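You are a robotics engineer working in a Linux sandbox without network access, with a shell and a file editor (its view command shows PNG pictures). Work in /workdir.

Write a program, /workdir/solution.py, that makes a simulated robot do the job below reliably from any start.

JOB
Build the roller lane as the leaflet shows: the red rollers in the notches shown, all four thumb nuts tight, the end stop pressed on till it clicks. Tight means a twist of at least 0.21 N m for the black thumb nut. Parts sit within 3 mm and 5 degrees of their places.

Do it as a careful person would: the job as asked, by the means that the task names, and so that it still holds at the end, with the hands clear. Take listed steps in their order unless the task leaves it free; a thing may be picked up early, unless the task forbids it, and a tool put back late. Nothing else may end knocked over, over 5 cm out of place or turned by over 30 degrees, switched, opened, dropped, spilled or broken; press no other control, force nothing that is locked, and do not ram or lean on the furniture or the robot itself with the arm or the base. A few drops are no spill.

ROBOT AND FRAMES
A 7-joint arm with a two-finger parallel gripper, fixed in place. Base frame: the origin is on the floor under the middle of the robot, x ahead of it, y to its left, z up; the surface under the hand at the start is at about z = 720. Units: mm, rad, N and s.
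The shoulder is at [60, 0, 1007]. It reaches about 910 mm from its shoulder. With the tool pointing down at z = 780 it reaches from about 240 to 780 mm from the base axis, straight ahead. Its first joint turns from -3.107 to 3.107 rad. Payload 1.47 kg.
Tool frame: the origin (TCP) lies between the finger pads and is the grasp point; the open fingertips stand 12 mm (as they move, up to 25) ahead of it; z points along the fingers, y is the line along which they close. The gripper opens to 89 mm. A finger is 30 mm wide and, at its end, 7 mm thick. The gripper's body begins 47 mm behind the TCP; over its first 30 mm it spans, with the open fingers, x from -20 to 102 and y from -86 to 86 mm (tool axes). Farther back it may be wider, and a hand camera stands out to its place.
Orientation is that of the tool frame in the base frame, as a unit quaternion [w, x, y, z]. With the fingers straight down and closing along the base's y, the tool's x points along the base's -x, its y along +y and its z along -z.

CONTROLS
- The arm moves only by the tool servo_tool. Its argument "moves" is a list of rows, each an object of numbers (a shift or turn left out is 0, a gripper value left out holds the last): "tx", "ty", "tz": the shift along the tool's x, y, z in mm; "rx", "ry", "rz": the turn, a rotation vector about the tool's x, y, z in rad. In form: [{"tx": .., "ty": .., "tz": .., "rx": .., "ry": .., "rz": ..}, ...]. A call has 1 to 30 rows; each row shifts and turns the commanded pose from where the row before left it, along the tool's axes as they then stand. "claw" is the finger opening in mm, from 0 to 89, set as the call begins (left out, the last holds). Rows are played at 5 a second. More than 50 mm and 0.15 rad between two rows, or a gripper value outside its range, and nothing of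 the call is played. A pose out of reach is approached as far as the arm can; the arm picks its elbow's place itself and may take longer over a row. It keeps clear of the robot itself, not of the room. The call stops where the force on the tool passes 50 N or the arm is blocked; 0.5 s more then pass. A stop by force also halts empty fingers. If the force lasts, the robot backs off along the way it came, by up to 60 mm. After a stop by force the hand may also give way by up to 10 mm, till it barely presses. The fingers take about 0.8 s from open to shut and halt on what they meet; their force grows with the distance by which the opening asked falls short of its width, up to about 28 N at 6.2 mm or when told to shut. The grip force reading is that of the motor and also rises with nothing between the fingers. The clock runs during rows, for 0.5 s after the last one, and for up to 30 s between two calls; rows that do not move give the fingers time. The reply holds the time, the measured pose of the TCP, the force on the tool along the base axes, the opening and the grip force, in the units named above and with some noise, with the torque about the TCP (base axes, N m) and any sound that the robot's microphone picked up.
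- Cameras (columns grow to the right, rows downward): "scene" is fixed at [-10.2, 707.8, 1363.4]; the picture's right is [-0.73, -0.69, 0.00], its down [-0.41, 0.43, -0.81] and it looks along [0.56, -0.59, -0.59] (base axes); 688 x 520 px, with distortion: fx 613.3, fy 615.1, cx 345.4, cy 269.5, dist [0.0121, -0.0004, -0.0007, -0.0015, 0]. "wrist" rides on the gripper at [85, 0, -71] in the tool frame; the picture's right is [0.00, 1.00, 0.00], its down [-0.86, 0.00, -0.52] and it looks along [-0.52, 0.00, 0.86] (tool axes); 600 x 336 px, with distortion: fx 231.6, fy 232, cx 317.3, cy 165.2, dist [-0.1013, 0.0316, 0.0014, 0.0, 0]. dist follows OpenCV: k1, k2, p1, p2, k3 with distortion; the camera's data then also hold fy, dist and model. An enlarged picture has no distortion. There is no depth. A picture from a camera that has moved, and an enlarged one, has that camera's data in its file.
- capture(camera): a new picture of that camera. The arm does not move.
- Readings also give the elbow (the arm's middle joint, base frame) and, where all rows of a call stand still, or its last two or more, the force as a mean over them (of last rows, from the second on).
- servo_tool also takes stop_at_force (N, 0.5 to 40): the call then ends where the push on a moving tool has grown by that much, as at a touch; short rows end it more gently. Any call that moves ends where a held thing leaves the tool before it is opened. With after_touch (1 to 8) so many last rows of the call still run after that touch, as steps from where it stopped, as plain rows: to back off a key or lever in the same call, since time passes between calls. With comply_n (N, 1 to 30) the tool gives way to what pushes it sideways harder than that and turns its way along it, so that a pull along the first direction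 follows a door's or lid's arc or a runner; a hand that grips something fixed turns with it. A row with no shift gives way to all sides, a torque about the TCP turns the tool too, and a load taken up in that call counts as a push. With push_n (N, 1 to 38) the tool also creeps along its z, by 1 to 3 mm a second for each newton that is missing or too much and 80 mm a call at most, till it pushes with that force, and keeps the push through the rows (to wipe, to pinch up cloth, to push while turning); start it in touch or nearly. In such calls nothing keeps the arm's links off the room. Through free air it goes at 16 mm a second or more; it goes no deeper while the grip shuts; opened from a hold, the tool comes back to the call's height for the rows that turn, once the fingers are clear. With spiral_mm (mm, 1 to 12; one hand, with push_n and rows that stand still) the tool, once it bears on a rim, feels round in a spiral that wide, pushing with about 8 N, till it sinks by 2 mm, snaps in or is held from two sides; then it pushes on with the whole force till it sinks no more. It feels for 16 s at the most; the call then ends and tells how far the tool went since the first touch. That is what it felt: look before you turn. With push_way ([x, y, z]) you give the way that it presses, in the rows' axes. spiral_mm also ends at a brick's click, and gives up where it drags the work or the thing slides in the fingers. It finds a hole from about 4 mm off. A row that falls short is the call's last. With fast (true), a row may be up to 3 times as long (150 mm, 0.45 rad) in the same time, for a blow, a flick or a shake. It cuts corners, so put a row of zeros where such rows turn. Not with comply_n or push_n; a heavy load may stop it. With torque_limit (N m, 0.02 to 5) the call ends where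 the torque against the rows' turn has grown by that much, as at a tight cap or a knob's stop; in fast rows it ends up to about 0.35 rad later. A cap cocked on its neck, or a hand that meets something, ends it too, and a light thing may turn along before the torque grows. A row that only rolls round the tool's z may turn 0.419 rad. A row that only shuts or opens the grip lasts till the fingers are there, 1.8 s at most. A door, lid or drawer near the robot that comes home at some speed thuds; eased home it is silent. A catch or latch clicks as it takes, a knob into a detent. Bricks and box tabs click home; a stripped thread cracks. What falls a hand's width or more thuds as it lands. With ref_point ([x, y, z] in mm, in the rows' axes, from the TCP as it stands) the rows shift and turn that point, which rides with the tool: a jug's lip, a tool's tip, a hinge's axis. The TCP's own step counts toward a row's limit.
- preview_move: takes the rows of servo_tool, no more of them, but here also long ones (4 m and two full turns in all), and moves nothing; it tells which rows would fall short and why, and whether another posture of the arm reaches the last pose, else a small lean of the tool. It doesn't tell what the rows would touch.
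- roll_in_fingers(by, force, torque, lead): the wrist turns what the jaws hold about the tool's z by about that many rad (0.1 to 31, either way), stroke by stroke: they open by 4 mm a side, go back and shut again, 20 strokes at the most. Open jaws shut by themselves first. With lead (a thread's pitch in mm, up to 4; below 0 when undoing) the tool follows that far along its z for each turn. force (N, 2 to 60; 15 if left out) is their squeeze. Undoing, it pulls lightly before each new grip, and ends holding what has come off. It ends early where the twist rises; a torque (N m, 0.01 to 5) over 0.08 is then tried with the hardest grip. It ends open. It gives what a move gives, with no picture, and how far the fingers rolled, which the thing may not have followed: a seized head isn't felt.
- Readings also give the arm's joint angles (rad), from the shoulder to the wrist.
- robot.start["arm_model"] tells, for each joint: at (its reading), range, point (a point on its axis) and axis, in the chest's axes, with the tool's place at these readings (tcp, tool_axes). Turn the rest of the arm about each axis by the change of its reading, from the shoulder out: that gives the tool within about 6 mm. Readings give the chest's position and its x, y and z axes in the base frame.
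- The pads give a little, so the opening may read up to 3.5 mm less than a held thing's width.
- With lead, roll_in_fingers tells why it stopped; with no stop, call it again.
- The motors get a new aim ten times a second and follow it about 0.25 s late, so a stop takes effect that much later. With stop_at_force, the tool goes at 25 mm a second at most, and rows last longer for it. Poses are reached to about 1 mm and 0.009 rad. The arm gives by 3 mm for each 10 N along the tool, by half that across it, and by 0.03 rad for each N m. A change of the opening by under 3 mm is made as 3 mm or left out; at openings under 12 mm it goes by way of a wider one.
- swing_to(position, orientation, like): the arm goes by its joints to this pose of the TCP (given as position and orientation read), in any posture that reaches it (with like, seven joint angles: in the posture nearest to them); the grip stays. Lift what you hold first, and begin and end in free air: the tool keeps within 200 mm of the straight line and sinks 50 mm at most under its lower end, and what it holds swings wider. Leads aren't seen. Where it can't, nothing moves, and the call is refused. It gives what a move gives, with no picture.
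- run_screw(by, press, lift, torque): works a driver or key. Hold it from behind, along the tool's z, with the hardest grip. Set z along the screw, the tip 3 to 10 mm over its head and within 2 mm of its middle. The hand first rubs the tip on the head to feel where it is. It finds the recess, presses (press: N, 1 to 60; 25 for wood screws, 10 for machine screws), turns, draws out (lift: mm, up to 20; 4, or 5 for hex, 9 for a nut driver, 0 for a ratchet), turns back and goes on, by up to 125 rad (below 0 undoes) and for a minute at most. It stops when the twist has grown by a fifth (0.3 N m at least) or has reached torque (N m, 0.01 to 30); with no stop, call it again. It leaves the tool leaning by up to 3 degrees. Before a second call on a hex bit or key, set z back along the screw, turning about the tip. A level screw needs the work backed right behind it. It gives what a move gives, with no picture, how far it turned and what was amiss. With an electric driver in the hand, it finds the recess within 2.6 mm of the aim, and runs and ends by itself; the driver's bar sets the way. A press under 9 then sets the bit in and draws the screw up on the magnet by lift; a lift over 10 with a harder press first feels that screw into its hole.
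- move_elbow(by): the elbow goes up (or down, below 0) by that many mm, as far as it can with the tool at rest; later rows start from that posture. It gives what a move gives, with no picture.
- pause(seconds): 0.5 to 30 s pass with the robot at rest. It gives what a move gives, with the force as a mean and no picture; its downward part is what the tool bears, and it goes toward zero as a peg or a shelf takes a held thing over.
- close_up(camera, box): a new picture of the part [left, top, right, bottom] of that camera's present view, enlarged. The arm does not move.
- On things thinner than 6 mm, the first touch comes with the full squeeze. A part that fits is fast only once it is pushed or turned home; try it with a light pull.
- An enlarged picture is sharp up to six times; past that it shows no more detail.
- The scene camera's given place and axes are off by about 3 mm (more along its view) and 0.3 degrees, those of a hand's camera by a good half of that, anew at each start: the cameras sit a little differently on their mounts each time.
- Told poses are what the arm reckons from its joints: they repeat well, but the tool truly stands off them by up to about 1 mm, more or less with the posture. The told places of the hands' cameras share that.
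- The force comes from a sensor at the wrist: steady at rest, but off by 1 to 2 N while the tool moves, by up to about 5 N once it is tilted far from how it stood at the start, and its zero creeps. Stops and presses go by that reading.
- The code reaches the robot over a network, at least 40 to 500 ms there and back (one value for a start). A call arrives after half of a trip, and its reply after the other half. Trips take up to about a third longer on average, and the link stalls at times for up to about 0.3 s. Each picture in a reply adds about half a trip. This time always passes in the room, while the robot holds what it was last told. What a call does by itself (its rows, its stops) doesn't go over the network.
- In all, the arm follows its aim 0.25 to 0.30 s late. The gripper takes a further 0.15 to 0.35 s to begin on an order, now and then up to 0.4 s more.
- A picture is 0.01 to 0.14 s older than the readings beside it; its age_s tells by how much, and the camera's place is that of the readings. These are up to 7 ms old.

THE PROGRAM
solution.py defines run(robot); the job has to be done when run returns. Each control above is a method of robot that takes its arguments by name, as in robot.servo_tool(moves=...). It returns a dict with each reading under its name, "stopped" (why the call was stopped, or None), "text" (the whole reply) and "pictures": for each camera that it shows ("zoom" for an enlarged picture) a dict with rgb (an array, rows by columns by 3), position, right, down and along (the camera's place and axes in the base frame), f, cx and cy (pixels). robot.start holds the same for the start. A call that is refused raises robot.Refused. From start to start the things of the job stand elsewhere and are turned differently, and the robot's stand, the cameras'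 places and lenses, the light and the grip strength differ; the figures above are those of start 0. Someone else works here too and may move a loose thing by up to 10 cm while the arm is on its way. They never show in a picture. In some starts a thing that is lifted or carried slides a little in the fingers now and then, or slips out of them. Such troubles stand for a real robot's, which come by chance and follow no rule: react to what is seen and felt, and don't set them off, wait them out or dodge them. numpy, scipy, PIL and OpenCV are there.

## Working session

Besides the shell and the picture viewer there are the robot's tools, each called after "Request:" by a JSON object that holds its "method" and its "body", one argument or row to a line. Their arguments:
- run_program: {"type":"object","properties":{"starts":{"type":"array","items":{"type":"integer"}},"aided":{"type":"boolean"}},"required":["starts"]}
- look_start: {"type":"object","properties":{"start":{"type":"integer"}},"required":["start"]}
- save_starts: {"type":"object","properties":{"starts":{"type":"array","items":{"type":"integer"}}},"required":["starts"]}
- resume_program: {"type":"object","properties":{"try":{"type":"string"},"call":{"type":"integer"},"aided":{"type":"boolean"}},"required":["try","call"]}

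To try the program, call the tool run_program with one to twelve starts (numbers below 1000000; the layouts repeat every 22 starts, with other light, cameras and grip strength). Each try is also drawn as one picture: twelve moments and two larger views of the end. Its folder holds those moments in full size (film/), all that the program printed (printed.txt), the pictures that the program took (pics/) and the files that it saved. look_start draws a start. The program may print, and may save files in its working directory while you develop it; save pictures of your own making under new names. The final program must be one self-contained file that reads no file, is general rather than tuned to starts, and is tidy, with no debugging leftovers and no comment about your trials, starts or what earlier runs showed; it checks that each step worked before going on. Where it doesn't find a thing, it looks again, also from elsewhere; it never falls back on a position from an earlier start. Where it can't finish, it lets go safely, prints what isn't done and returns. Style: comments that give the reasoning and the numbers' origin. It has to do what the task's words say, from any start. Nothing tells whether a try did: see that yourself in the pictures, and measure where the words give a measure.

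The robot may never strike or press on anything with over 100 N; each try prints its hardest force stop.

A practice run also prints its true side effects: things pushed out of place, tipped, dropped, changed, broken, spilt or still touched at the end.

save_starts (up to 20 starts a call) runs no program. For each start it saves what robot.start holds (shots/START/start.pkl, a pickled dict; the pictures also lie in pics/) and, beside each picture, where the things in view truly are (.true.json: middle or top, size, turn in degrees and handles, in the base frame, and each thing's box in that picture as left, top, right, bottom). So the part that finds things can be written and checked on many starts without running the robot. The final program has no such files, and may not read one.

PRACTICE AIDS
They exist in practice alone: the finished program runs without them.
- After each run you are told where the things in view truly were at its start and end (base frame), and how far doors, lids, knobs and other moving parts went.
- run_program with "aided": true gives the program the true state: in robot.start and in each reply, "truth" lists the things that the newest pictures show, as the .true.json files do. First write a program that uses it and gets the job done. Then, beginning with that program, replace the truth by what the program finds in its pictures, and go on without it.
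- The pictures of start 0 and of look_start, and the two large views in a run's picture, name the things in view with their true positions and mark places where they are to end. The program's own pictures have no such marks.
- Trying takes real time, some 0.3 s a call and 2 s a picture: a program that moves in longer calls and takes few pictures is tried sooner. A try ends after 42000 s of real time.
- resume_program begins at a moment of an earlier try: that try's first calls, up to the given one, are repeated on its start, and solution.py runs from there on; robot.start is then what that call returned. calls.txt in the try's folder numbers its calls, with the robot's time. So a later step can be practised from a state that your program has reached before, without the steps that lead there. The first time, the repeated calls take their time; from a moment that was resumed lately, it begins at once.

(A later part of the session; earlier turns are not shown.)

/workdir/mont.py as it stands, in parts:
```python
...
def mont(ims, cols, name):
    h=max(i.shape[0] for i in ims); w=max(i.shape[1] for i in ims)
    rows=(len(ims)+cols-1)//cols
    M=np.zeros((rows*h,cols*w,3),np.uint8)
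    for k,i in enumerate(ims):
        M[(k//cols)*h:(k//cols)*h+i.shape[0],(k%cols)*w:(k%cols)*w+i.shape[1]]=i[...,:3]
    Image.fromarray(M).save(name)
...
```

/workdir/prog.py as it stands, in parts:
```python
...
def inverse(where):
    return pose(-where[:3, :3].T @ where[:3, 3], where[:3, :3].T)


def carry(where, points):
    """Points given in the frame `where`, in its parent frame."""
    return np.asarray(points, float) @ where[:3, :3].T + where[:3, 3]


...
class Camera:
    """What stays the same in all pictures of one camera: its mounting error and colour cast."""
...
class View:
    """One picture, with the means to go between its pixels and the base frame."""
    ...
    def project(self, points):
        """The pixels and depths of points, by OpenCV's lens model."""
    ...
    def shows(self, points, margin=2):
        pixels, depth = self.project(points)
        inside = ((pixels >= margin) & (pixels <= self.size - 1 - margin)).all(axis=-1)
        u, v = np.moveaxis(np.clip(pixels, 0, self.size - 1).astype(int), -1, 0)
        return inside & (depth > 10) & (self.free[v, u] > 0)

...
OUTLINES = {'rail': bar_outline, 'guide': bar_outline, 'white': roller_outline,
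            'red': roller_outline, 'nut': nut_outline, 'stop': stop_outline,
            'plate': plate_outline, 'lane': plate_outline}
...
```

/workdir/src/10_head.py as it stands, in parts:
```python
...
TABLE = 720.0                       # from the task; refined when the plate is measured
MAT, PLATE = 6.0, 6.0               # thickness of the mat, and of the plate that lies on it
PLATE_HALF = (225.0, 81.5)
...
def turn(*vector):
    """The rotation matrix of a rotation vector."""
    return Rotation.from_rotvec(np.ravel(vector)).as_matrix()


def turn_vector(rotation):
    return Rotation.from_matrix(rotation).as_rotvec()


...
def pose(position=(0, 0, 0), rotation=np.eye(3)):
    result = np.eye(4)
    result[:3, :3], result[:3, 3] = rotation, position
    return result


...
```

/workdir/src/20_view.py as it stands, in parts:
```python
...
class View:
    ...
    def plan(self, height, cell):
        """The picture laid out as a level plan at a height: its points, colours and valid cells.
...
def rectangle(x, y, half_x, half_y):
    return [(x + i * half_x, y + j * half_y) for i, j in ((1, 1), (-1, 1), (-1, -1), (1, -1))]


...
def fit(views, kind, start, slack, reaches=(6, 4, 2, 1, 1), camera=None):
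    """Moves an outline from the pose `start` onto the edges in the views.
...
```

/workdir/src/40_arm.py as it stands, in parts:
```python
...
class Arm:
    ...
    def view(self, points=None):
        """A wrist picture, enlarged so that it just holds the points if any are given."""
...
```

```bash
cd /workdir && cat src/20_view.py
```

```text
# ---------------------------------------------------------------------------------------------
# Pictures
# ---------------------------------------------------------------------------------------------
def told_pose(picture):
    """A picture's camera as told: x to the right, y down, z along the view."""
    axes = np.array([picture['right'], picture['down'], picture['along']], float).T
    return pose(picture['position'], Rotation.from_matrix(axes).as_matrix())


class Camera:
    """What stays the same in all pictures of one camera: its mounting error and colour cast."""

    def __init__(self, picture):
        self.lens = picture
        self.error = np.eye(4)
        # The brightest greyish pixels are the white table; they give the white balance.
        pixels = cv2.blur(picture['rgb'].astype(np.float32), (5, 5)).reshape(-1, 3)
        low, high = pixels.min(axis=1), pixels.max(axis=1)
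        grey = pixels[(low > 0.75 * high) & (high < 250)]
        white = np.median(grey[grey.sum(axis=1) >= np.percentile(grey.sum(axis=1), 70)], axis=0)
        self.gains = (200.0 / white).astype(np.float32)


class View:
    """One picture, with the means to go between its pixels and the base frame."""

    def __init__(self, picture, camera, tool=None, opening=None):
        self.camera, self.tool = camera, tool
        self.told = told_pose(picture)
        self.image = picture['rgb'].astype(np.float32) * camera.gains
        self.size = np.array(self.image.shape[1::-1])
        self.focal = np.array([picture['f'], picture.get('fy', picture['f'])])
        self.centre = np.array([picture['cx'], picture['cy']])
        self.distortion = np.array(picture.get('dist', np.zeros(5)), float)
        self.smoothed = {}
        self.free = np.ones(self.image.shape[:2], np.uint8)     # 0 where the fingers are
        for piece in hand_pieces(opening)[:9] if tool is not None else ():
            pixels, depth = self.project(carry(tool, piece))
            hull = cv2.convexHull(np.clip(pixels[depth > 10], -9999, 9999).astype(np.int32))
            cv2.fillConvexPoly(self.free, hull, 0)

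    @property
    def pose(self):
        return self.told @ self.camera.error

    @property
    def eye(self):
        return self.pose[:3, 3]

    def project(self, points):
        """The pixels and depths of points, by OpenCV's lens model."""
        local = carry(inverse(self.pose), points)
        depth = local[..., 2]
        x, y = np.moveaxis(np.clip(local[..., :2] / np.maximum(depth, 1)[..., None], -9, 9), -1, 0)
        k1, k2, p1, p2, k3 = self.distortion
        square = np.minimum(x * x + y * y, 4.0)     # the model holds only within the picture
        gain = 1 + square * (k1 + square * (k2 + square * k3))
        bent = np.stack([x * gain + 2 * p1 * x * y + p2 * (square + 2 * x * x),
                         y * gain + 2 * p2 * x * y + p1 * (square + 2 * y * y)], axis=-1)
        return bent * self.focal + self.centre, depth

    def rays(self, pixels):
        plain = ((np.asarray(pixels, float) - self.centre) / self.focal).reshape(-1, 1, 2)
        plain = cv2.undistortPoints(plain, np.eye(3), self.distortion)[:, 0]
        return unit(np.c_[plain, np.ones(len(plain))] @ self.pose[:3, :3].T)

    def at_height(self, point, height):
        """Where the line of sight through a point reaches another height."""
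        sight = point - self.eye
        return self.eye + sight * (height - self.eye[2]) / sight[2]

    def shows(self, points, margin=2):
        pixels, depth = self.project(points)
        inside = ((pixels >= margin) & (pixels <= self.size - 1 - margin)).all(axis=-1)
        u, v = np.moveaxis(np.clip(pixels, 0, self.size - 1).astype(int), -1, 0)
        return inside & (depth > 10) & (self.free[v, u] > 0)

    def sample(self, pixels, blur=0.7):
        """The colours at pixels, from the picture smoothed by about `blur` pixels."""
        level = max(0, int(round(2 * np.log2(blur / 0.7))))
        if level not in self.smoothed:
            self.smoothed[level] = cv2.GaussianBlur(self.image, (0, 0), 0.7 * 2 ** (level / 2))
        grid = pixels.astype(np.float32).reshape(len(pixels), -1, 2)
        colours = cv2.remap(self.smoothed[level], grid, None, cv2.INTER_LINEAR,
                            borderMode=cv2.BORDER_REPLICATE)
        return colours.reshape(pixels.shape[:-1] + (3,))

    def colours(self, points):
        """The colours at those of the points that show."""
        points = points[self.shows(points)]
        return self.sample(self.project(points)[0]) if len(points) else np.zeros((0, 3))

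    def plan(self, height, cell):
        """The picture laid out as a level plan at a height: its points, colours and valid cells.

        Only what is seen within about 55 degrees of straight down counts: beyond, upright
        things are stretched past recognition."""
        drop = self.eye[2] - height
        steps = np.arange(-1.45 * drop, 1.45 * drop, cell)
        x, y = np.meshgrid(steps, steps)
        points = np.dstack([x + self.eye[0], y + self.eye[1], np.full_like(x, height)])
        valid = self.shows(points) & (np.hypot(x, y) < 1.45 * drop)
        left, top, width, rows = cv2.boundingRect(valid.astype(np.uint8))
        window = np.s_[top:top + max(rows, 1), left:left + max(width, 1)]
        blur = max(0.7, 0.3 * cell * self.focal[0] / drop)
        return points[window], self.sample(self.project(points[window])[0], blur), valid[window]

    def find_edges(self, points, tangents, reach):
        """Looks up to `reach` mm to both sides of outline points for the picture's edge.

        Gives for each point the edge's offset in pixels, its contrast, how the offset changes
        as the point moves (pixels per mm along the base axes), and the reach in pixels."""
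        pixels, depth = self.project(points)
        along = unit(self.project(points + 0.2 * tangents)[0] - pixels)
        across = along[:, ::-1] * (1, -1)
        span = max(2.0, reach * self.focal[0] / np.median(depth))
        blur = max(0.7, span / 7)
        step = max(0.5, blur / 2)
        offsets = step * np.arange(-int(span / step) - 3, int(span / step) + 4)
        grid = (pixels[:, None, None] + offsets[:, None, None] * across[:, None, None]
                + (np.arange(-2, 3) * max(1.0, blur))[:, None] * along[:, None, None])
        profile = self.sample(grid, blur).mean(axis=2)
        slope = np.linalg.norm(profile[:, 4:] - profile[:, :-4], axis=2)
        contrast = slope / (np.linalg.norm(profile, axis=2).mean(axis=1, keepdims=True) + 50)
        before, here, after = contrast[:, :-2], contrast[:, 1:-1], contrast[:, 2:]
        offsets = offsets[3:-3]
        # Of several edges, prefer the near one unless it is much the weaker.
        merit = np.sqrt(here) * ((here >= before) & (here > after)) * np.exp(-(offsets / span) ** 2)
        best = np.arange(len(points)), merit.argmax(axis=1)
        bend = np.minimum(before[best] - 2 * here[best] + after[best], -1e-9)
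        offset = offsets[best[1]] + step * np.clip((before[best] - after[best]) / (2 * bend), -1, 1)
        change = np.stack([((self.project(points + 0.1 * axis)[0] - pixels) * across).sum(axis=1)
                           for axis in np.eye(3)], axis=1) / 0.1
        return offset, here[best] * (merit[best] > 0), change, span


# ---------------------------------------------------------------------------------------------
# Outlines: the edges of a thing that show from an eye point, in the thing's own frame.
# A stroke is an array of rows (point, tangent).
# ---------------------------------------------------------------------------------------------
def line(a, b, spacing=4.0):
    a, b = np.array(a, float), np.array(b, float)
    count = max(2, int(np.linalg.norm(b - a) / spacing))
    points = a + np.outer((np.arange(count) + 1) / (count + 1), b - a)
    return np.c_[points, np.tile(unit(b - a), (count, 1))]


def polygon(corners, z, spacing=4.0):
    return [line((*a, z), (*b, z), spacing) for a, b in zip(corners, corners[1:] + corners[:1])]


def rectangle(x, y, half_x, half_y):
    return [(x + i * half_x, y + j * half_y) for i, j in ((1, 1), (-1, 1), (-1, -1), (1, -1))]


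def ring(x, y, z, radius, count):
    angles = np.arange(count) * 2 * np.pi / count
    cos, sin, zero = np.cos(angles), np.sin(angles), np.zeros(count)
    return np.c_[x + radius * cos, y + radius * sin, z + zero, -sin, cos, zero]


def cylinder(eye, radius, low, high, count, spacing):
    """The two flanks of a cylinder about z, and what shows of its two rims."""
    aside = np.arccos(min(1.0, radius / max(np.hypot(*eye[:2]), 1e-6)))
    strokes = [line((radius * np.cos(a), radius * np.sin(a), low),
                    (radius * np.cos(a), radius * np.sin(a), high), spacing)
               for a in (heading(eye) - aside, heading(eye) + aside) if aside > 0]
    for z, faces_eye in ((low, eye[2] < low), (high, eye[2] > high)):
        rim = ring(0, 0, z, radius, count)
        strokes.append(rim[faces_eye | (rim[:, :2] @ eye[:2] > radius ** 2)])
    return strokes


def bar_outline(kind, eye):
    length, width, top = HALF[kind]
    strokes = [ring(x, 0, top, HOLE, 16) for x in (-STUD_X, STUD_X)]
    cuts = [x + side * NOTCH_MOUTH for x in NOTCHES for side in (1, -1)] if kind == 'rail' else []
    ends = [length] + cuts + [-length]
    for a, b in zip(ends[::2], ends[1::2]):
        strokes += polygon(rectangle((a + b) / 2, 0, (a - b) / 2, width), top)
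    return np.vstack(strokes)


def roller_outline(kind, eye):
    eye = eye[[1, 2, 0]]            # drawn about z, then turned to lie along x
    length, radius, _ = HALF[kind]
    strokes = cylinder(eye, radius, -SLEEVE, SLEEVE, 28, 4.0)
    for end in (-1, 1):
        pin = np.vstack(cylinder(eye, PIN, *sorted((end * (SLEEVE + 2), end * length)), 8, 3.0))
        if end * eye[2] > SLEEVE:
            strokes.append(pin)
        else:                       # of the far pin, only what the sleeve does not hide
            share = (end * SLEEVE - pin[:, 2]) / (eye[2] - pin[:, 2])
            passing = pin[:, :2] + share[:, None] * (eye[:2] - pin[:, :2])
            strokes.append(pin[np.linalg.norm(passing, axis=1) > radius + 1])
    return np.vstack(strokes)[:, [2, 0, 1, 5, 3, 4]]


def nut_outline(kind, eye):
    # The knurl's mean radius is 13.8, and it is chamfered by 0.7 at the top.
    strokes = cylinder(eye, 13.8, NUT_HEAD[0], NUT_HEAD[1] - 0.7, 36, 2.5)
    if abs(eye[2]) > 0.3 * np.linalg.norm(eye):
        strokes.append(ring(0, 0, np.sign(eye[2]) * NUT_HEAD[1], 3.3, 14))
    if eye[2] < NUT_HEAD[0]:
        strokes.append(ring(0, 0, -NUT_HEAD[1], 8.0, 14))      # the collar underneath
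    return np.vstack(strokes)


def stop_outline(kind, eye):
    half, strokes = np.array(HALF[kind]), []
    for axis, i, j in itertools.product(range(3), (-1, 1), (-1, 1)):
        signs = np.roll((0, i, j), axis)
        if (signs * eye > half).any():      # a face at this edge shows
            reach = np.eye(3)[axis] * half
            strokes.append(line(signs * half - reach, signs * half + reach))
    return np.vstack(strokes)


def plate_outline(kind, eye):
    """The plate's rim and tab; with the arrow while it is bare, else with the studs' tops."""
    strokes = polygon(rectangle(0, 0, *PLATE_HALF), 0, 2.0)
    strokes += polygon(rectangle(TAB_X, 0, *TAB_HALF), TAB_SHOULDER, 2.0)
    if kind == 'plate':
        return np.vstack(strokes + polygon(ARROW, 0))
    return np.vstack(strokes + [ring(x, y, STUD_TOP, 2.4, 16)
                                for x, y in rectangle(0, 0, STUD_X, STUD_Y)])


OUTLINES = {'rail': bar_outline, 'guide': bar_outline, 'white': roller_outline,
            'red': roller_outline, 'nut': nut_outline, 'stop': stop_outline,
            'plate': plate_outline, 'lane': plate_outline}
FAINT = 0.035       # the least contrast that is an edge; grain stays under about 0.02


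def edges_of(view, kind, where, reach):
    """The outline's points that show in a view, and what View.find_edges gives for them."""
    outline = OUTLINES[kind](kind, carry(inverse(where), view.eye))
    points, tangents = carry(where, outline[:, :3]), outline[:, 3:] @ where[:3, :3].T
    shown = view.shows(points, 4)
    if shown.sum() < 6:
        return None
    return (points[shown],) + view.find_edges(points[shown], tangents[shown], reach)


def support(views, kind, where):
    """The share of an outline that lies on an edge (to 0.7 mm or a pixel), in the worst view."""
    found = filter(None, (edges_of(view, kind, where, 1.5) for view in views))
    return min((np.mean((np.abs(offset) < span / 2) & (contrast > FAINT))
                for _, offset, contrast, _, span in found), default=0.0)


def fit(views, kind, start, slack, reaches=(6, 4, 2, 1, 1), camera=None):
    """Moves an outline from the pose `start` onto the edges in the views.

    `slack` is how far off `start` may be: three shifts and three turns in its own axes. With
    `camera`, that camera's mounting error is estimated along with the pose."""
    where = start.copy()
    mount_slack = (3, 3, 3, 0.006, 0.006, 0.006) if camera else ()     # twice what the task tells
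    stiffness = 1 / np.square(np.r_[slack, mount_slack])
    for reach in reaches:
        rows, offsets, weights, spans = [], [], [], []
        for view in views:
            found = edges_of(view, kind, where, reach)
            if found is None:
                continue
            points, offset, contrast, change, span = found
            # How the offsets answer to shifts and turns of the thing and, opposite, of the camera.
            columns = [sign * part @ frame[:3, :3]
                       for sign, frame in ((1, where), (-1, view.pose))[:2 if camera else 1]
                       for part in (change, np.cross(points - frame[:3, 3], change))]
            rows.append(np.hstack(columns))
            offsets.append(offset)
            # Neighbouring points err alike, so a view counts as 100 of them at the most.
            weights.append(np.clip(contrast / FAINT - 0.7, 0, 2) * min(1, 100 / len(offset)))
            spans.append(np.full(len(offset), span))
        if not rows:
            break
        rows, offsets, weights, spans = map(np.concatenate, (rows, offsets, weights, spans))
        moved = [inverse(start) @ where] + ([camera.error] if camera else [])
        strain = np.concatenate([np.r_[m[:3, 3], turn_vector(m[:3, :3])] for m in moved])
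        step = np.zeros(len(stiffness))
        for share in (1.0, 0.5, 0.3, 0.2):          # Cauchy weights that narrow step by step
            scale = np.maximum(0.5, share * spans)
            weight = weights / (1 + ((offsets - rows @ step) / scale) ** 2) / (0.25 * scale ** 2)
            step = np.linalg.solve(rows.T @ (rows * weight[:, None]) + np.diag(stiffness),
                                   rows.T @ (weight * offsets) - stiffness * strain)
        where = where @ pose(step[:3], turn(step[3:6]))
        if camera:
            camera.error = camera.error @ pose(step[6:9], turn(step[9:]))
    return Part(kind, where, support(views, kind, where))
```

```bash
cd /workdir && cat src/40_arm.py dev_log.py dev_collect.py build.py mont.py
```

```text
# ---------------------------------------------------------------------------------------------
# The arm
# ---------------------------------------------------------------------------------------------
DOWN = np.diag([-1.0, 1.0, -1.0])       # fingers down, the camera on the robot's side
OPEN = 89.0


def tool_axes(yaw, lean=(0, 0, 0)):
    """The tool pointing down, turned about the vertical and then leant by a rotation vector."""
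    return turn(lean) @ turn(0, 0, yaw) @ DOWN


def yaw_and_lean(where):
    lean = turn_onto(-UP, where[:3, 2])
    return heading((lean.T @ where[:3, :3] @ DOWN)[:, 0]), turn_vector(lean)


class Arm:
    """Moves the tool to poses in the base frame, and takes the wrist camera's pictures."""

    def __init__(self, robot):
        self.robot = robot
        start, model = robot.start, robot.start['arm_model']
        self.note(start)
        chest, points = np.array(start['chest position']), np.array(model['point'])
        tool = pose(chest + model['tcp'],
                    Rotation.from_matrix(np.array(model['tool_axes']).T).as_matrix())
        self.aim = tool                 # the commanded pose, from which rows count
        self.camera = Camera(start['pictures']['wrist'])
        self.mount = inverse(tool) @ told_pose(start['pictures']['wrist'])
        self.shoulder = chest + points[1]
        # The wrist's centre lies behind the TCP and off the tool's axis.
        wrist = carry(inverse(tool), chest + points[5])
        self.wrist_back, self.wrist_aside = -wrist[2], np.hypot(*wrist[:2])
        self.stretch = np.linalg.norm(points[3] - points[1]) + np.linalg.norm(points[5] - points[3])
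        self.holding = False

    def note(self, reply):
        w, x, y, z = reply['orientation']
        self.reply = reply
        self.tool = pose(reply['position'], Rotation.from_quat([x, y, z, w]).as_matrix())
        self.opening = reply['opening']
        return reply

    def wrist_of(self, where):
        """From the shoulder to the point on the tool's axis about which the wrist turns."""
        return where[:3, 3] - self.wrist_back * where[:3, 2] - self.shoulder

    def roll_of(self, where):
        """About what the last joint reads at a pose, with the elbow up."""
        return wrap(heading(self.wrist_of(where)) + np.pi - yaw_and_lean(where)[0])

    def reaches(self, where):
        """Whether a pose is well within the arm's stretch and the last joint's range."""
        wrist = self.wrist_of(where)
        along = wrist @ where[:3, 2]
        aside = np.linalg.norm(wrist - along * where[:3, 2]) - self.wrist_aside
        # The task's inner limit, 240 mm from the base axis, is 180 mm from the shoulder.
        return (np.hypot(along, aside) < self.stretch - 12 and np.hypot(*wrist[:2]) > 200
                and abs(self.roll_of(where)) < 2.75)

    def path(self, start, goal, step=45.0, turning=0.13):
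        """Poses on the straight way, turning the way round that keeps the last joint in range."""
        (yaw, lean), (goal_yaw, goal_lean) = yaw_and_lean(start), yaw_and_lean(goal)
        swing = wrap(heading(self.wrist_of(goal)) - heading(self.wrist_of(start)))
        spin = swing + self.roll_of(start) - self.roll_of(goal)
        if abs(wrap(goal_yaw - yaw)) < 0.1 and abs(swing) < 0.1:
            spin = wrap(goal_yaw - yaw)
        shift = goal[:3, 3] - start[:3, 3]
        count = int(np.ceil(max(1, np.linalg.norm(shift) / step,
                                (abs(spin) + np.linalg.norm(goal_lean - lean)) / turning)))
        return [pose(start[:3, 3] + shift * t, tool_axes(yaw + spin * t, lean + (goal_lean - lean) * t))
                for t in np.arange(1, count + 1) / count]

    def follow(self, poses, rest=2, **options):
        """Plays poses as rows, then `rest` still ones. False if the call was stopped."""
        poses = list(poses) + [poses[-1]] * rest
        while poses:
            batch, poses = [self.aim] + poses[:30], poses[30:]
            steps = [inverse(a) @ b for a, b in zip(batch, batch[1:])]
            rows = [dict(zip(('tx', 'ty', 'tz', 'rx', 'ry', 'rz'),
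                             map(float, np.r_[s[:3, 3], turn_vector(s[:3, :3])]))) for s in steps]
            stopped = self.note(self.robot.servo_tool(moves=rows, **options))['stopped']
            self.aim = batch[-1]
            if stopped:
                # The commanded pose stays on the way, as far along as the tool got.
                gaps = [inverse(p) @ self.tool for p in batch]
                nearest = np.argmin([np.linalg.norm(np.r_[g[:3, 3], 200 * turn_vector(g[:3, :3])])
                                     for g in gaps])
                close = np.linalg.norm(turn_vector(gaps[nearest][:3, :3])) < 0.015
                self.aim = pose(self.tool[:3, 3], (batch[nearest] if close else self.tool)[:3, :3])
            if self.holding and self.opening < 8:       # every part is 16 mm thick or more
                self.holding = False
                raise Dropped('it slipped out of the fingers')
            if stopped:
                return False
        return True

    def move(self, *goals, step=45.0, **options):
        """Goes through free air by straight lines."""
        poses = [self.aim]
        for goal in goals:
            poses += self.path(poses[-1], goal, step)
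        arrived = self.follow(poses[1:], **options)
        miss = inverse(self.aim) @ self.tool
        if not arrived or np.linalg.norm(miss[:3, 3]) > 6:
            self.aim = self.tool
            raise Setback('the arm did not get there (%s)' % (self.reply['stopped'] or 'fell short'))
        # Rows count from a commanded pose that is never told, so its estimate drifts. Pull it
        # toward the readings, but gently: they scatter by 0.5 mm and 0.005 rad about it.
        self.aim = self.aim @ pose(0.5 * miss[:3, 3], turn(0.15 * turn_vector(miss[:3, :3])))

    def feel(self, goal, force, step=2.0, **options):
        """Goes slowly until a touch. Gives the distance that was left."""
        self.follow(self.path(self.aim, goal, step), rest=0, stop_at_force=force, **options)
        return float(np.linalg.norm(goal[:3, 3] - self.tool[:3, 3]))

    def settle(self, goal, within=0.35, yaw_within=0.02):
        """Reaches a pose more closely than one move does.

        The controller ignores errors under about 0.7 mm and 0.005 rad, and what is left stays
        during straight moves. So step off and come back until the rest is small."""
        self.move(goal)
        for attempt in range(14):
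            tool = self.view().tool if yaw_within < 0.005 else self.tool
            shift = tool[:2, 3] - goal[:2, 3]
            yaw = turn_vector(tool[:3, :3] @ goal[:3, :3].T)[2]
            lenient = 1 + attempt / 10
            if abs(yaw) > yaw_within * lenient:
                twist = np.sign(yaw) * (0.012 + 0.004 * (attempt % 4))
                self.aim = pose(self.aim[:3, 3], turn(0, 0, 0.25 * yaw) @ self.aim[:3, :3])
                self.move(pose(goal[:3, 3], turn(0, 0, twist) @ goal[:3, :3]), goal)
            elif np.linalg.norm(shift) > within * lenient:
                self.move(raised(goal, 2.5), goal)
            else:
                return

    def grip(self, opening):
        self.holding = False
        self.follow([self.aim], rest=0, claw=float(opening))
        self.follow([self.aim], rest=0)

    def load(self):
        """The force and the torque on the tool, at rest."""
        reply = self.note(self.robot.pause(seconds=0.5))
        return np.array(reply.get('mean force', reply['ft_force'])), np.array(reply['moment'])

    def swing(self, goal):
        """Goes by the joints into the plain elbow-up posture."""
        x, y, z, w = map(float, Rotation.from_matrix(goal[:3, :3]).as_quat())
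        like = [float(heading(self.wrist_of(goal))), 0.0, 0.0, 1.9, 0.0, 1.2, float(self.roll_of(goal))]
        self.note(self.robot.swing_to(position=goal[:3, 3].tolist(), orientation=[w, x, y, z], like=like))
        self.aim = self.tool

    def view(self, points=None):
        """A wrist picture, enlarged so that it just holds the points if any are given."""
        if points is None:
            picture = self.robot.capture(camera='wrist')['pictures']['wrist']
        else:
            whole = View(self.camera.lens, self.camera)
            whole.told = self.tool @ self.mount
            pixels = np.clip(whole.project(points)[0], 0, whole.size)
            low, high = pixels.min(axis=0), pixels.max(axis=0)
            # The enlargement is sharp up to six times; past 1.3 it gains nothing on the whole.
            size = max(1 / 6, *((high - low) / whole.size)) * whole.size
            if size[0] > whole.size[0] / 1.3:
                return self.view()
            low = np.clip((low + high - size) / 2, 0, whole.size - size)
            box = [float(v) for v in (*low, *(low + size))]
            picture = self.robot.close_up(camera='wrist', box=box)['pictures']['zoom']
        # The camera's axes are told more finely than the tool's quaternion.
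        return View(picture, self.camera, told_pose(picture) @ inverse(self.mount), self.opening)


# ---- development only ----
import pickle, time, traceback
np.set_printoptions(precision=2, suppress=True, linewidth=220)
LOG = []
_vi = View.__init__
def _view_init(self, picture, camera, tool=None, opening=None):
    _vi(self, picture, camera, tool, opening)
    self.picture, self.opening_, self.index = picture, opening, None
View.__init__ = _view_init
_av = Arm.view
def _arm_view(self, points=None):
    v = _av(self, points)
    if v.index is None:
        import sys
        v.index = len(LOG)
        pic = dict(v.picture); pic['rgb'] = cv2.imencode('.png', pic['rgb'])[1] if not JPG else cv2.imencode('.jpg', pic['rgb'], [cv2.IMWRITE_JPEG_QUALITY, 95, cv2.IMWRITE_JPEG_SAMPLING_FACTOR, cv2.IMWRITE_JPEG_SAMPLING_FACTOR_444])[1]
        f = sys._getframe(1); tags = []
        while f and len(tags) < 3:
            if f.f_code.co_name not in ('view', '_arm_view', '<listcomp>', '<lambda>'): tags.append(f.f_code.co_name)
            f = f.f_back
        LOG.append(dict(pic=pic, tool=v.tool, opening=v.opening_, error=self.camera.error.copy(), gains=self.camera.gains, tag='<'.join(tags), clock=self.reply['clock'], fits=[]))
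    return v
JPG = True
Arm.view = _arm_view
def save_log():
    pickle.dump(LOG, open('views.pkl', 'wb'))
def run(robot):
    try:
        a = Arm(robot); pi = np.pi
        s = robot.start
        rails = [t for t in s['truth'] if t['name'] == 'notched rail']
        c = np.array(max(rails, key=lambda t: t['centre'][0])['centre']) + [115.4, 0, -8]
        cam = a.mount[:3, 3]
        def look(target, yaw, dist, off, lean=(0, 0, 0), half=None):
            R = tool_axes(yaw, lean); ray = R @ [-np.sin(off), 0, np.cos(off)]
            g = pose(target - dist * ray - R @ cam, R)
            if not a.reaches(g): print('unreachable', target); return
            a.move(g); return a.view(None if half is None else target + box_points(-np.array(half), np.array(half), 999))
        a.swing(pose((480, 0, 1050), tool_axes(pi, (0, -.35, 0)))); a.view()
        for X in (50, -170):
            for Y in (-330, 0, 330)[::1 if X > 0 else -1]:
                look(c + [X, Y, 0], pi, 340, .35, (0, -.35, 0))
        look(c + [150, 170, 30], pi, 260, .3, (0, -.7, 0))
        look(c + [150, 170, 30], pi, 260, .3, (0, -.7, 0), (25, 110, 35))
        for yaw, lean in ((pi / 2, 0), (pi, -.4), (pi, 0), (pi, .3), (1.5 * pi, 0)):
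            look(c + [0, 0, 0], yaw, 230, .2, (0, lean, 0), (60, 110, 1) if yaw == pi else (90, 70, 1))
        for X, Y in ((71, 205), (-71, 205), (-71, -205), (71, -205)):
            look(c + [X, Y, 30], pi / 2, 150, .1, half=(30, 25, 30))
        print(a.reply['joint angles'])
        pickle.dump(s['truth'], open('truth.pkl', 'wb'))
    finally:
        save_log()
import sys,glob
src=''.join(open(f).read() for f in sorted(glob.glob('src/*.py')))
open('prog.py','w').write(src)
extra=''.join(open(f).read() for f in sys.argv[1:])
open('solution.py','w').write(src+extra)
import sys, pickle, numpy as np, cv2
from PIL import Image
def mont(ims, cols, name):
    h=max(i.shape[0] for i in ims); w=max(i.shape[1] for i in ims)
    rows=(len(ims)+cols-1)//cols
    M=np.zeros((rows*h,cols*w,3),np.uint8)
    for k,i in enumerate(ims):
        M[(k//cols)*h:(k//cols)*h+i.shape[0],(k%cols)*w:(k%cols)*w+i.shape[1]]=i[...,:3]
    Image.fromarray(M).save(name)
if __name__=='__main__':
    mont([np.array(Image.open(f).convert('RGB')) for f in sys.argv[3:]], int(sys.argv[2]), sys.argv[1])
```

```bash
cd /workdir && cat > off.py <<'EOF'
"""offline helpers"""
import pickle, numpy as np, cv2, importlib, sys
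import prog
from prog import *
from mont import mont
np.set_printoptions(precision=2, suppress=True, linewidth=220)
def load(d, camera=None, use_error=False):
    L = pickle.load(open(d + '/views.pkl', 'rb'))
    out = []
    for e in L:
        pic = dict(e['pic']); pic['rgb'] = cv2.imdecode(pic['rgb'], 1)
        if camera is None:
            camera = Camera(pic); camera.gains = e['gains']
        cam = camera
        if use_error:
            cam = Camera.__new__(Camera); cam.lens = camera.lens; cam.gains = e['gains']; cam.error = e['error']
        v = View(pic, cam, e['tool'], e['opening']); v.entry = e; v.rgb = pic['rgb']; out.append(v)
    return out, camera
def draw(v, items=(), scale=1, mask=False, base=None):
    im = np.clip(v.image, 0, 255).astype(np.uint8) if base is None else base
    if mask: im = (im * (0.5 + 0.5 * v.free[..., None])).astype(np.uint8)
    if scale != 1: im = cv2.resize(im, None, fx=scale, fy=scale, interpolation=cv2.INTER_CUBIC)
    for kind, where in items:
        o = OUTLINES[kind](kind, carry(inverse(where), v.eye))
        p = carry(where, o[:, :3]); p = p[v.shows(p)]
        if len(p) == 0: continue
        for x, y in v.project(p)[0]:
            cv2.circle(im, (int(round((x + .5) * scale - .5)), int(round((y + .5) * scale - .5))), 0 if scale < 2 else 1, (255, 0, 255), -1)
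    return im
EOF
python3 build.py && python3 - <<'EOF'
from off import *
V,cam=load('runs/009_start2')
print(len(V))
mont([draw(v,mask=True) for v in V],3,'v/a.png')
EOF
cat truth.py; python3 -c "
import pickle
for t in pickle.load(open('/workdir/runs/009_start2/truth.pkl','rb')): print(t)
"
```

```text
18
import json,sys,pickle
for s in sys.argv[1:]:
    seen={}
    for c in ('scene','wrist'):
        for t in json.load(open(f'shots/{s}/pics/000_{c}.true.json'))['things']:
            seen[(t['name'],tuple(t['centre']))]=t
    st=pickle.load(open(f'shots/{s}/start.pkl','rb'))
    print('start',s,st['position'],st['orientation'],st['chest position'],st['joint angles'])
    w=st['pictures']['wrist']; sc=st['pictures']['scene']
    print('  wrist',w['f'],w['cx'],w['cy'],w['dist'],w['rgb'].shape,' scene',sc['position'],sc['f'])
    for k in sorted(seen):
        t=seen[k]
        if 'roller' in t['name'] and t['tilt']==2: continue
        print('   ',t['name'][:12],[int(v) for v in t['centre']],t['size'] if 'stop' in t['name'] or 'base' in t['name'] else '',t['yaw'],t['tilt'],t['foot_top_z'])
{'name': 'notched rail', 'centre': [459.0, 20.0, 740.0], 'size': [440.0, 16.0, 28.0], 'yaw': -90.0, 'tilt': 0, 'foot_top_z': [726.0, 754.0]}
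{'name': 'yellow guide', 'centre': [377.0, 20.0, 734.0], 'size': [440.0, 16.0, 16.0], 'yaw': -90.0, 'tilt': 0, 'foot_top_z': [726.0, 742.0]}
{'name': 'notched rail', 'centre': [418.0, 20.0, 740.0], 'size': [440.0, 16.0, 28.0], 'yaw': -90.0, 'tilt': 0, 'foot_top_z': [726.0, 754.0]}
{'name': 'yellow guide', 'centre': [337.0, 20.0, 734.0], 'size': [440.0, 16.0, 16.0], 'yaw': -90.0, 'tilt': 0, 'foot_top_z': [726.0, 742.0]}
{'name': 'white roller', 'centre': [461.0, 360.0, 738.0], 'size': [154.0, 24.0, 24.0], 'yaw': -90.0, 'tilt': 2, 'foot_top_z': [726.0, 750.0]}
{'name': 'red brake roller', 'centre': [513.0, -320.0, 738.0], 'size': [154.0, 24.0, 24.0], 'yaw': -90.0, 'tilt': 2, 'foot_top_z': [726.0, 750.0]}
{'name': 'white roller', 'centre': [329.0, 432.0, 738.0], 'size': [154.0, 24.0, 24.0], 'yaw': -83.0, 'tilt': 8, 'foot_top_z': [724.0, 751.0]}
{'name': 'white roller', 'centre': [409.0, -320.0, 738.0], 'size': [154.0, 24.0, 24.0], 'yaw': -90.0, 'tilt': 2, 'foot_top_z': [726.0, 750.0]}
{'name': 'red brake roller', 'centre': [513.0, 360.0, 738.0], 'size': [154.0, 24.0, 24.0], 'yaw': -90.0, 'tilt': 2, 'foot_top_z': [726.0, 750.0]}
{'name': 'white roller', 'centre': [565.0, -320.0, 738.0], 'size': [154.0, 24.0, 24.0], 'yaw': -90.0, 'tilt': 2, 'foot_top_z': [726.0, 750.0]}
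{'name': 'white roller', 'centre': [384.0, 386.0, 738.0], 'size': [154.0, 24.0, 24.0], 'yaw': 84.0, 'tilt': 8, 'foot_top_z': [724.0, 751.0]}
{'name': 'white roller', 'centre': [461.0, -320.0, 738.0], 'size': [154.0, 24.0, 24.0], 'yaw': -90.0, 'tilt': 2, 'foot_top_z': [726.0, 750.0]}
{'name': 'white roller', 'centre': [565.0, 360.0, 738.0], 'size': [154.0, 24.0, 24.0], 'yaw': -90.0, 'tilt': 2, 'foot_top_z': [726.0, 750.0]}
{'name': 'white roller', 'centre': [357.0, -320.0, 738.0], 'size': [154.0, 24.0, 24.0], 'yaw': -90.0, 'tilt': 2, 'foot_top_z': [726.0, 750.0]}
{'name': 'black thumb nut', 'centre': [610.0, 293.0, 734.0], 'size': [28.0, 28.0, 16.0], 'yaw': -155.0, 'tilt': 0, 'foot_top_z': [726.0, 742.0]}
{'name': 'black thumb nut', 'centre': [671.0, 302.0, 731.0], 'size': [28.0, 28.0, 16.0], 'yaw': -107.0, 'tilt': 41, 'foot_top_z': [713.0, 749.0]}
```

View /workdir/v/a.png

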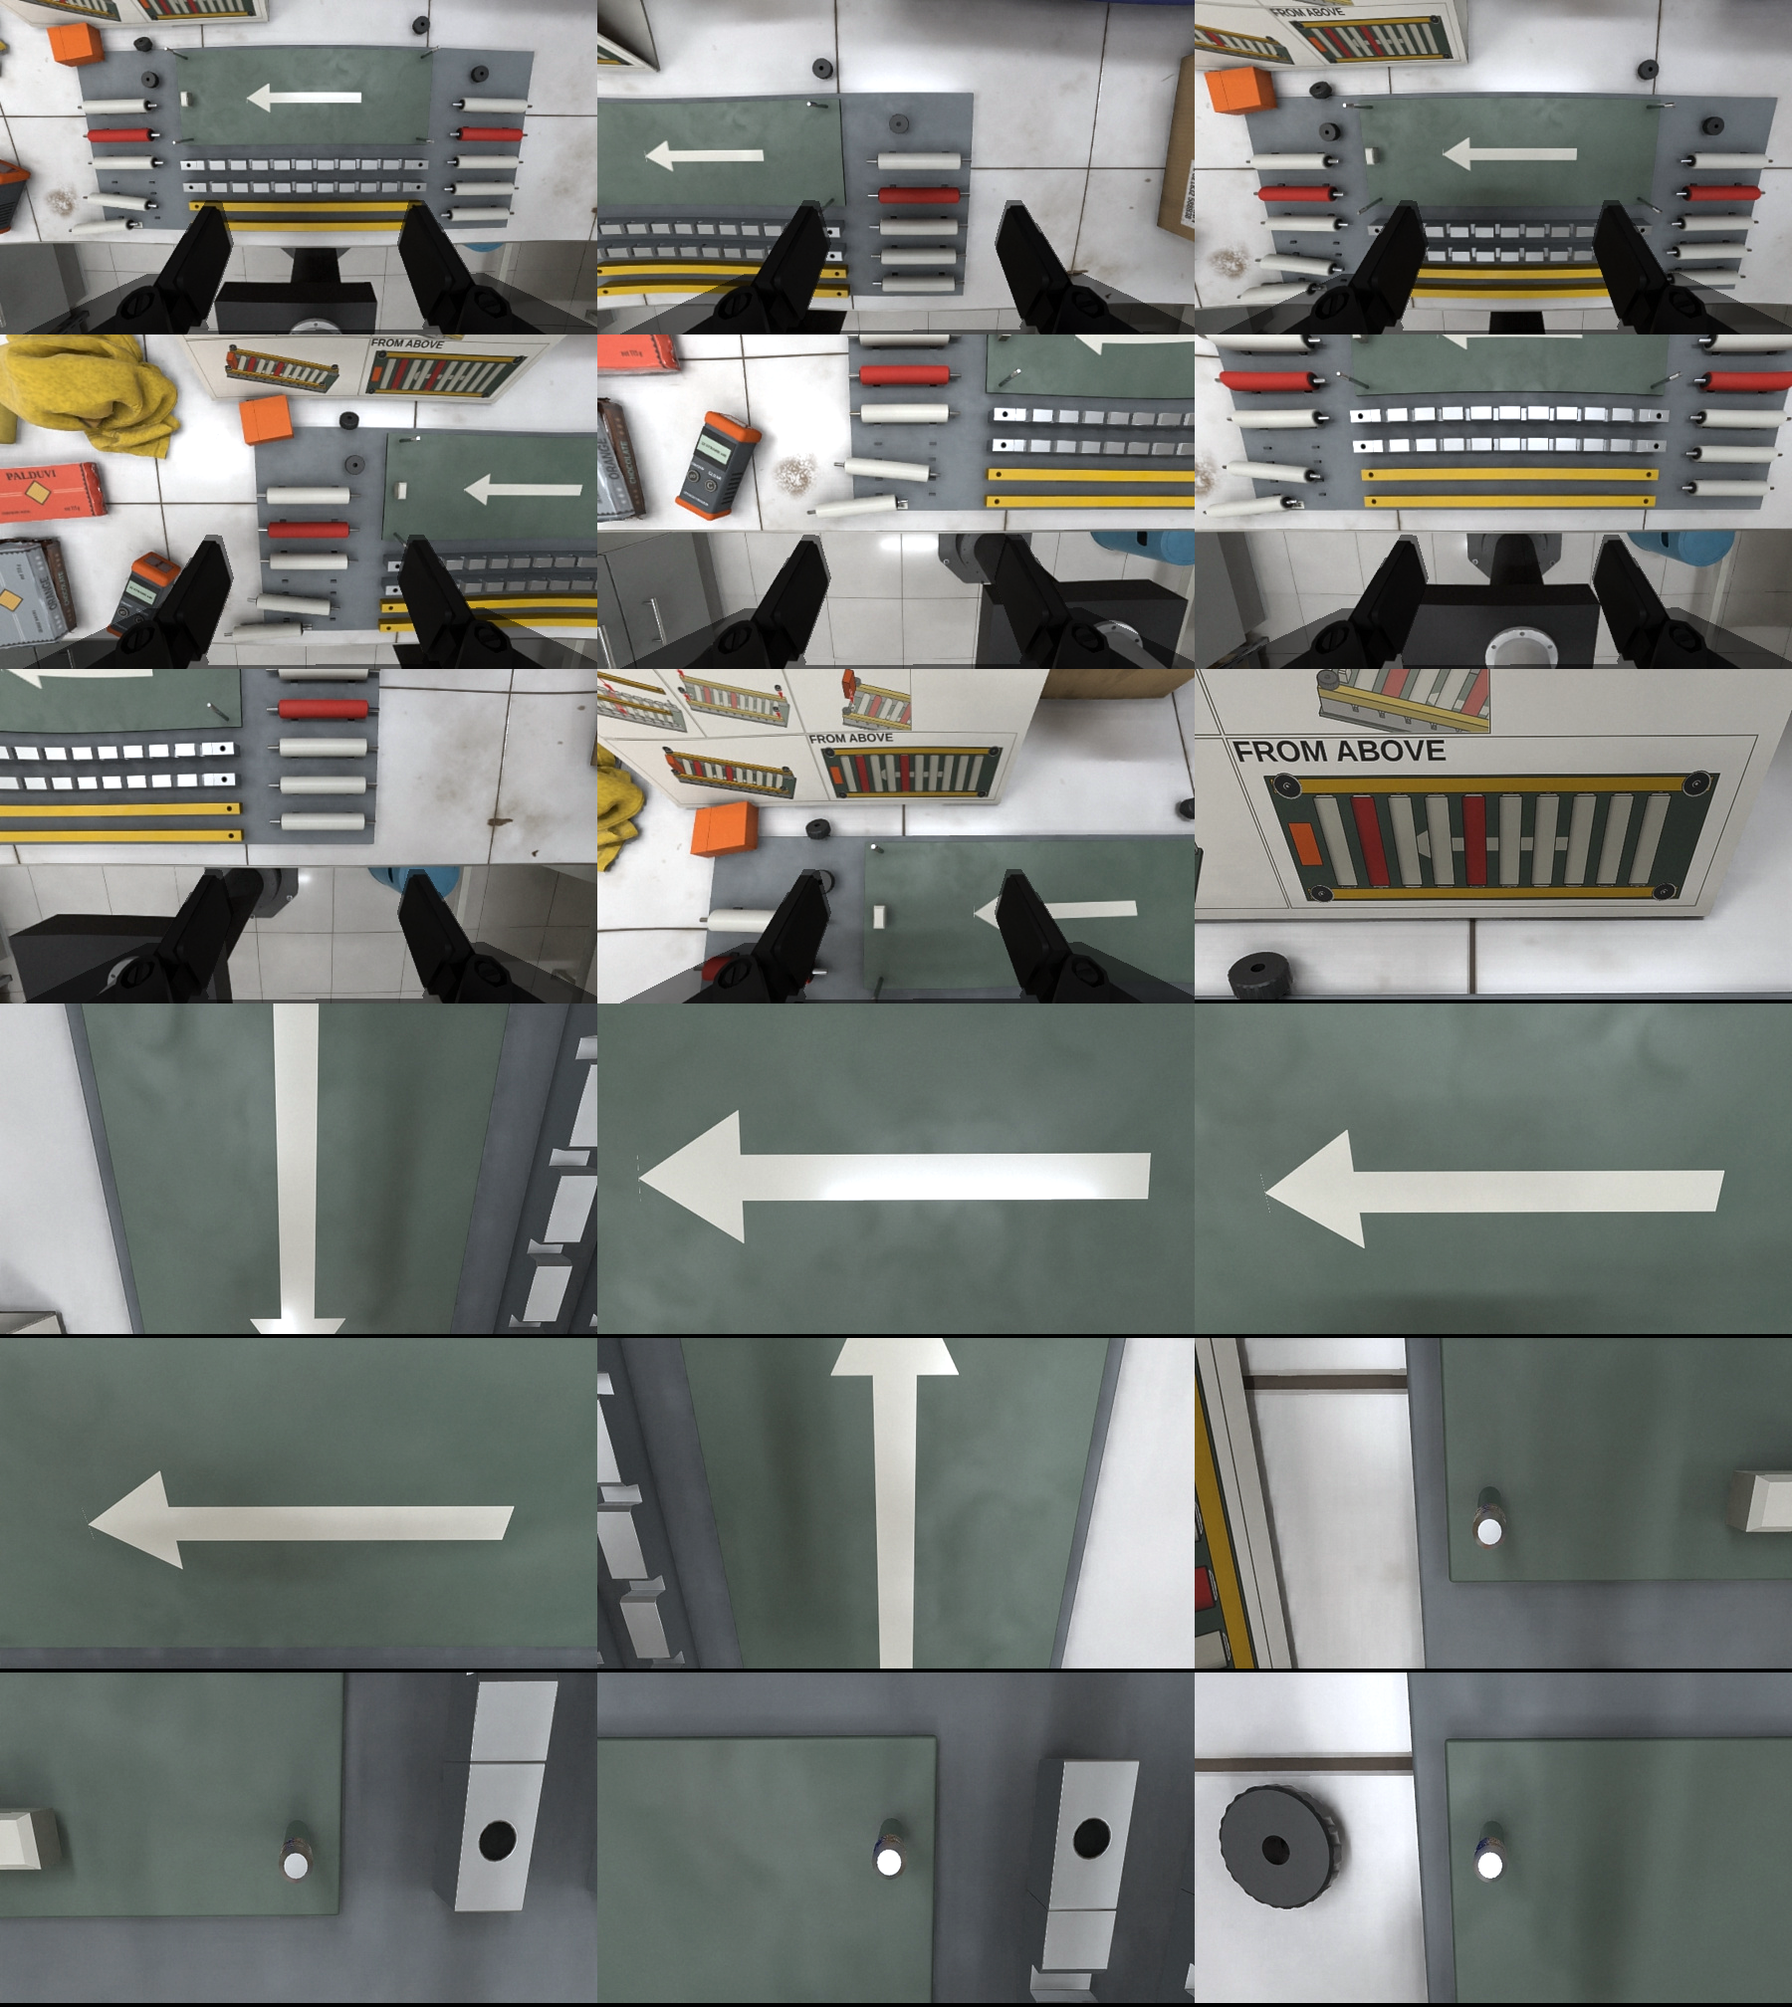

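```bash
cd /workdir && cat > src/30_find.py <<'EOF'


# ---------------------------------------------------------------------------------------------
# Finding things: a colour cue on a level plan proposes places, the outline's fit confirms them
# ---------------------------------------------------------------------------------------------
def ramp(value, low, high):
    return np.clip((value - low) / (high - low), 0, 1)


def cues(colours):
    """How much colours look like each of the kit's, from 0 to 1, whatever the lighting."""
    red, green, blue = np.moveaxis(np.log(colours + 8), -1, 0)
    return {'green': ramp(green - np.maximum(red, blue), 0.0, 0.06) * ramp(green - blue, 0.5, 0.35),
            'bright': ramp(green, np.log(120), np.log(170))}


def proposals(view, height, cell, cue, stencil, angles, least):
    """Poses at which a stencil, a list of (weight, polygon), answers best to a cue."""
    points, colours, valid = view.plan(height, cell)
    likeness = (cue(colours) * valid).astype(np.float32)
    radius = int(max(np.linalg.norm(shape, axis=1).max() for _, shape in stencil) / cell) + 1
    answers = []
    for angle in angles:
        kernel = np.zeros((2 * radius + 1,) * 2, np.float32)
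        for weight, shape in stencil:
            corners = np.array(shape) @ turn(0, 0, angle)[:2, :2].T / cell + radius
            patch = cv2.fillPoly(np.zeros(kernel.shape, np.uint8), [np.int32(16 * corners)], 255,
                                 cv2.LINE_AA, 4)
            kernel += weight * patch / patch.sum()
        answers.append(cv2.filter2D(likeness, -1, kernel, borderType=cv2.BORDER_CONSTANT))
    answer, angle = np.max(answers, axis=0), angles[np.argmax(answers, axis=0)]
    peaks = (answer == ndimage.maximum_filter(answer, int(20 / cell))) & (answer > least) & valid
    return [pose(points[peak], turn(0, 0, angle[peak]))
            for peak in sorted(zip(*np.nonzero(peaks)), key=lambda peak: -answer[peak])]


def find_plate(view):
    """The bare plate: a green rectangle of the right size. The arrow tells its direction."""
    stencil = [(1.5, rectangle(0, 0, *PLATE_HALF)), (-0.5, rectangle(0, 0, *np.add(PLATE_HALF, 25)))]
    places = proposals(view, TABLE + MAT + PLATE, 5.0, lambda colours: cues(colours)['green'],
                       stencil, np.radians(np.arange(0, 180, 3)), 0.4)
    fits = [fit([view], 'plate', place @ pose(rotation=turn(0, 0, flip)), (20, 20, 2, 0.003, 0.003, 0.05),
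                (14, 10, 6, 4, 2)) for place in places[:3] for flip in (0, np.pi)]
    return max(fits, key=lambda part: part.quality, default=None)
EOF
python3 build.py && cat > t1.py <<'EOF'
from off import *
import time
for s in range(12):
    V,cam=load(f'runs/009_start{s}')
    T=pickle.load(open(f'runs/009_start{s}/truth.pkl','rb'))
    c=np.array(max([t for t in T if t['name']=='notched rail'],key=lambda t:t['centre'][0])['centre'])+[115.4,0,-8]
    t0=time.time(); p=find_plate(V[0]); t1=time.time()
    Z=[v for v in V if 'dist' not in v.entry['pic']][1:]
    q=fit(Z[:5],'plate',p.pose,(5,5,3,.003,.003,.02),(6,4,3,2,1,1),cam)
    e1=cam.error.copy()
    q2=fit(Z+[V[0]],'plate',q.pose,(5,5,3,.003,.003,.02),(2,1,1),cam)
    l=fit(Z[5:],'lane',q.pose,(2,2,2,.003,.003,.01),(3,2,1,1))
    f=lambda w:np.r_[w[:3,3]-c,1000*turn_vector(w[:3,:3]@turn(0,0,-np.pi/2))]
    g=lambda e:np.r_[e[:3,3],1000*turn_vector(e[:3,:3])]
    print(s,'%.1fs'%(t1-t0),f(p.pose),round(p.quality,2),'|',f(q.pose),round(q.quality,2),g(e1))
    print('      ',f(q2.pose),round(q2.quality,2),g(cam.error),'|',f(l.pose),round(l.quality,2))
EOF
python3 t1.py
```

```text
0 0.2s [ 8.79 -1.15  2.91  6.19 -1.37  4.71] 0.55 | [  5.07  -0.11  -0.67   2.05 -25.48  29.56] 0.32 [ -2.46  -3.38   0.9    0.14  16.18 -21.52]
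       [  4.1   -1.    -0.58   3.98 -35.15  20.73] 0.32 [ -0.9   -2.97   3.14   1.05   7.74 -15.82] | [  4.36  -1.04  -2.04   2.9  -23.61  20.26] 0.31
1 0.2s [    2.04     8.77    13.07     0.15     7.57 -3139.84] 0.61 | [   0.57    9.48   -0.48  -61.8    -3.94 3120.38] 0.45 [  3.87  -5.19   8.73   3.99 -23.77  10.65]
       [   0.2     8.7    -0.19  -78.31   -5.05 3121.6 ] 0.1 [  4.45  -3.9    9.15   8.66 -24.98   7.21] | [   0.91   11.94   -8.3   -70.26  -21.3  3121.17] 0.07
2 0.2s [ 3.3   7.74 14.63  5.47 -5.06  3.28] 0.7 | [  1.72   4.76  -0.52   2.11 -63.15  -1.32] 0.39 [ 0.63 -4.98 10.21  3.06  0.28  4.25]
       [  1.23   4.55  -0.41   3.72 -78.92   0.76] 0.32 [-1.41 -3.81 10.78  7.09  8.39  6.34] | [  1.28   2.71  -6.04  -1.18 -60.52   1.24] 0.43
3 0.2s [   5.79    6.03   11.      2.52   -0.03 3141.4 ] 0.65 | [    1.62     4.65    -1.09    71.03   -24.03 -3131.13] 0.44 [-7.18 -4.08  4.69 -1.1  35.98  3.66]
       [    1.35     4.64    -0.68    86.47   -16.68 -3138.98] 0.27 [-5.78 -3.14  4.68  1.4  28.4   8.32] | [    1.33     5.      -1.15    83.04    17.82 -3139.92] 0.25
4 0.2s [   0.4     0.2     7.03  -11.74    3.5  3139.67] 0.69 | [   -0.02    -0.08    -0.49    95.98     2.35 -3129.57] 0.31 [  0.24  -3.31   8.47   4.96  -4.85 -16.91]
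       [   -0.48     0.66    -0.37   131.48   -13.03 -3128.9 ] 0.13 [ -0.42  -3.35   8.07   2.43  -2.23 -17.37] | [   -1.86     1.35    -6.82    87.8    -20.67 -3136.2 ] 0.68
5 0.2s [  -1.55   11.02    8.5    -1.8     4.88 3137.33] 0.7 | [   -0.44    11.42    -1.41    85.27     1.39 -3139.01] 0.26 [-0.46 -6.2   7.92 -0.39  2.13 -3.34]
       [  -0.56    9.89   -0.55 -125.15   -1.97 3138.19] 0.23 [-1.72 -6.24  5.6  -5.75  5.37  2.68] | [   -0.78    11.15    -5.72   110.12   -27.75 -3138.6 ] 0.28
6 0.2s [   3.17    4.63   13.52    2.07    0.94 3140.98] 0.69 | [    0.68     4.9     -0.58    85.22     0.36 -3133.17] 0.53 [-0.76 -3.52  9.92  2.82  2.11 -8.09]
       [    0.08     3.36    -0.19   116.63     6.21 -3136.81] 0.27 [-2.62 -2.02 10.49  6.99  7.23 -0.42] | [    0.14     2.19    -4.15    89.62     0.95 -3137.76] 0.35
7 0.2s [ 8.8   0.84  1.96  4.96 -0.72  4.11] 0.48 | [  4.3   -0.47  -0.75   1.87 -22.79  22.66] 0.32 [ -1.74  -3.59   1.92   0.84  14.63 -14.66]
       [  3.61  -1.18  -0.8    3.5  -26.9   20.77] 0.31 [  0.36  -4.45   3.37  -3.42   6.48 -15.9 ] | [ 4.38 -1.3  -5.81  3.99 -5.38 20.37] 0.31
8 0.2s [ 5.84 -2.56 -0.2  -0.02 -1.25 -2.68] 0.5 | [  0.98  -4.28  -0.86   3.07 -51.53  -8.61] 0.58 [  5.27  -6.5    7.26  -1.81 -26.1   -5.81]
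       [  0.7   -3.71  -0.37  14.76 -67.28 -16.19] 0.28 [  5.79  -8.42   5.75 -14.06 -29.59  -2.57] | [  0.99  -2.72  -4.05  14.56 -62.18 -17.46] 0.43
9 0.2s [  2.26   6.66  10.93   4.37 -13.64  -1.74] 0.69 | [  0.51  -3.02  -0.88   5.88 -53.12  -6.23] 0.61 [  4.59  -3.52  10.69   0.69 -15.8   -3.73]
       [  0.56  -2.68  -0.92   6.72 -52.86  -8.15] 0.47 [  1.15  -5.72   9.53 -10.2   -3.55   3.26] | [ -0.86  -1.91  -5.81  12.4  -27.11  -0.35] 0.51
10 0.2s [   4.99    2.76    0.52    1.04    2.17 3138.71] 0.44 | [    0.32    10.33     5.11    22.68    -3.36 -3134.18] 0.02 [-0.    0.39  9.2   2.21  8.14 -7.48]
       [    0.24     7.86     8.3     53.21   -12.05 -3137.82] 0.0 [-0.77  2.5   5.24  4.12  9.81 -3.09] | [    0.05    10.55     0.95    14.11    16.11 -3140.14] 0.3
11 0.2s [   1.07    6.87   14.48  -10.79   -3.23 3141.4 ] 0.68 | [   -0.06     7.97    -0.35    90.24     5.65 -3133.37] 0.38 [  1.88  -3.24  11.74   0.2   -5.55 -11.52]
       [   -0.51     6.45     0.09   116.87     1.54 -3139.06] 0.21 [-1.77 -3.4  11.47 -3.97  5.31  1.41] | [   -0.94     9.18     2.74   108.16    20.78 -3137.48] 0.3
```

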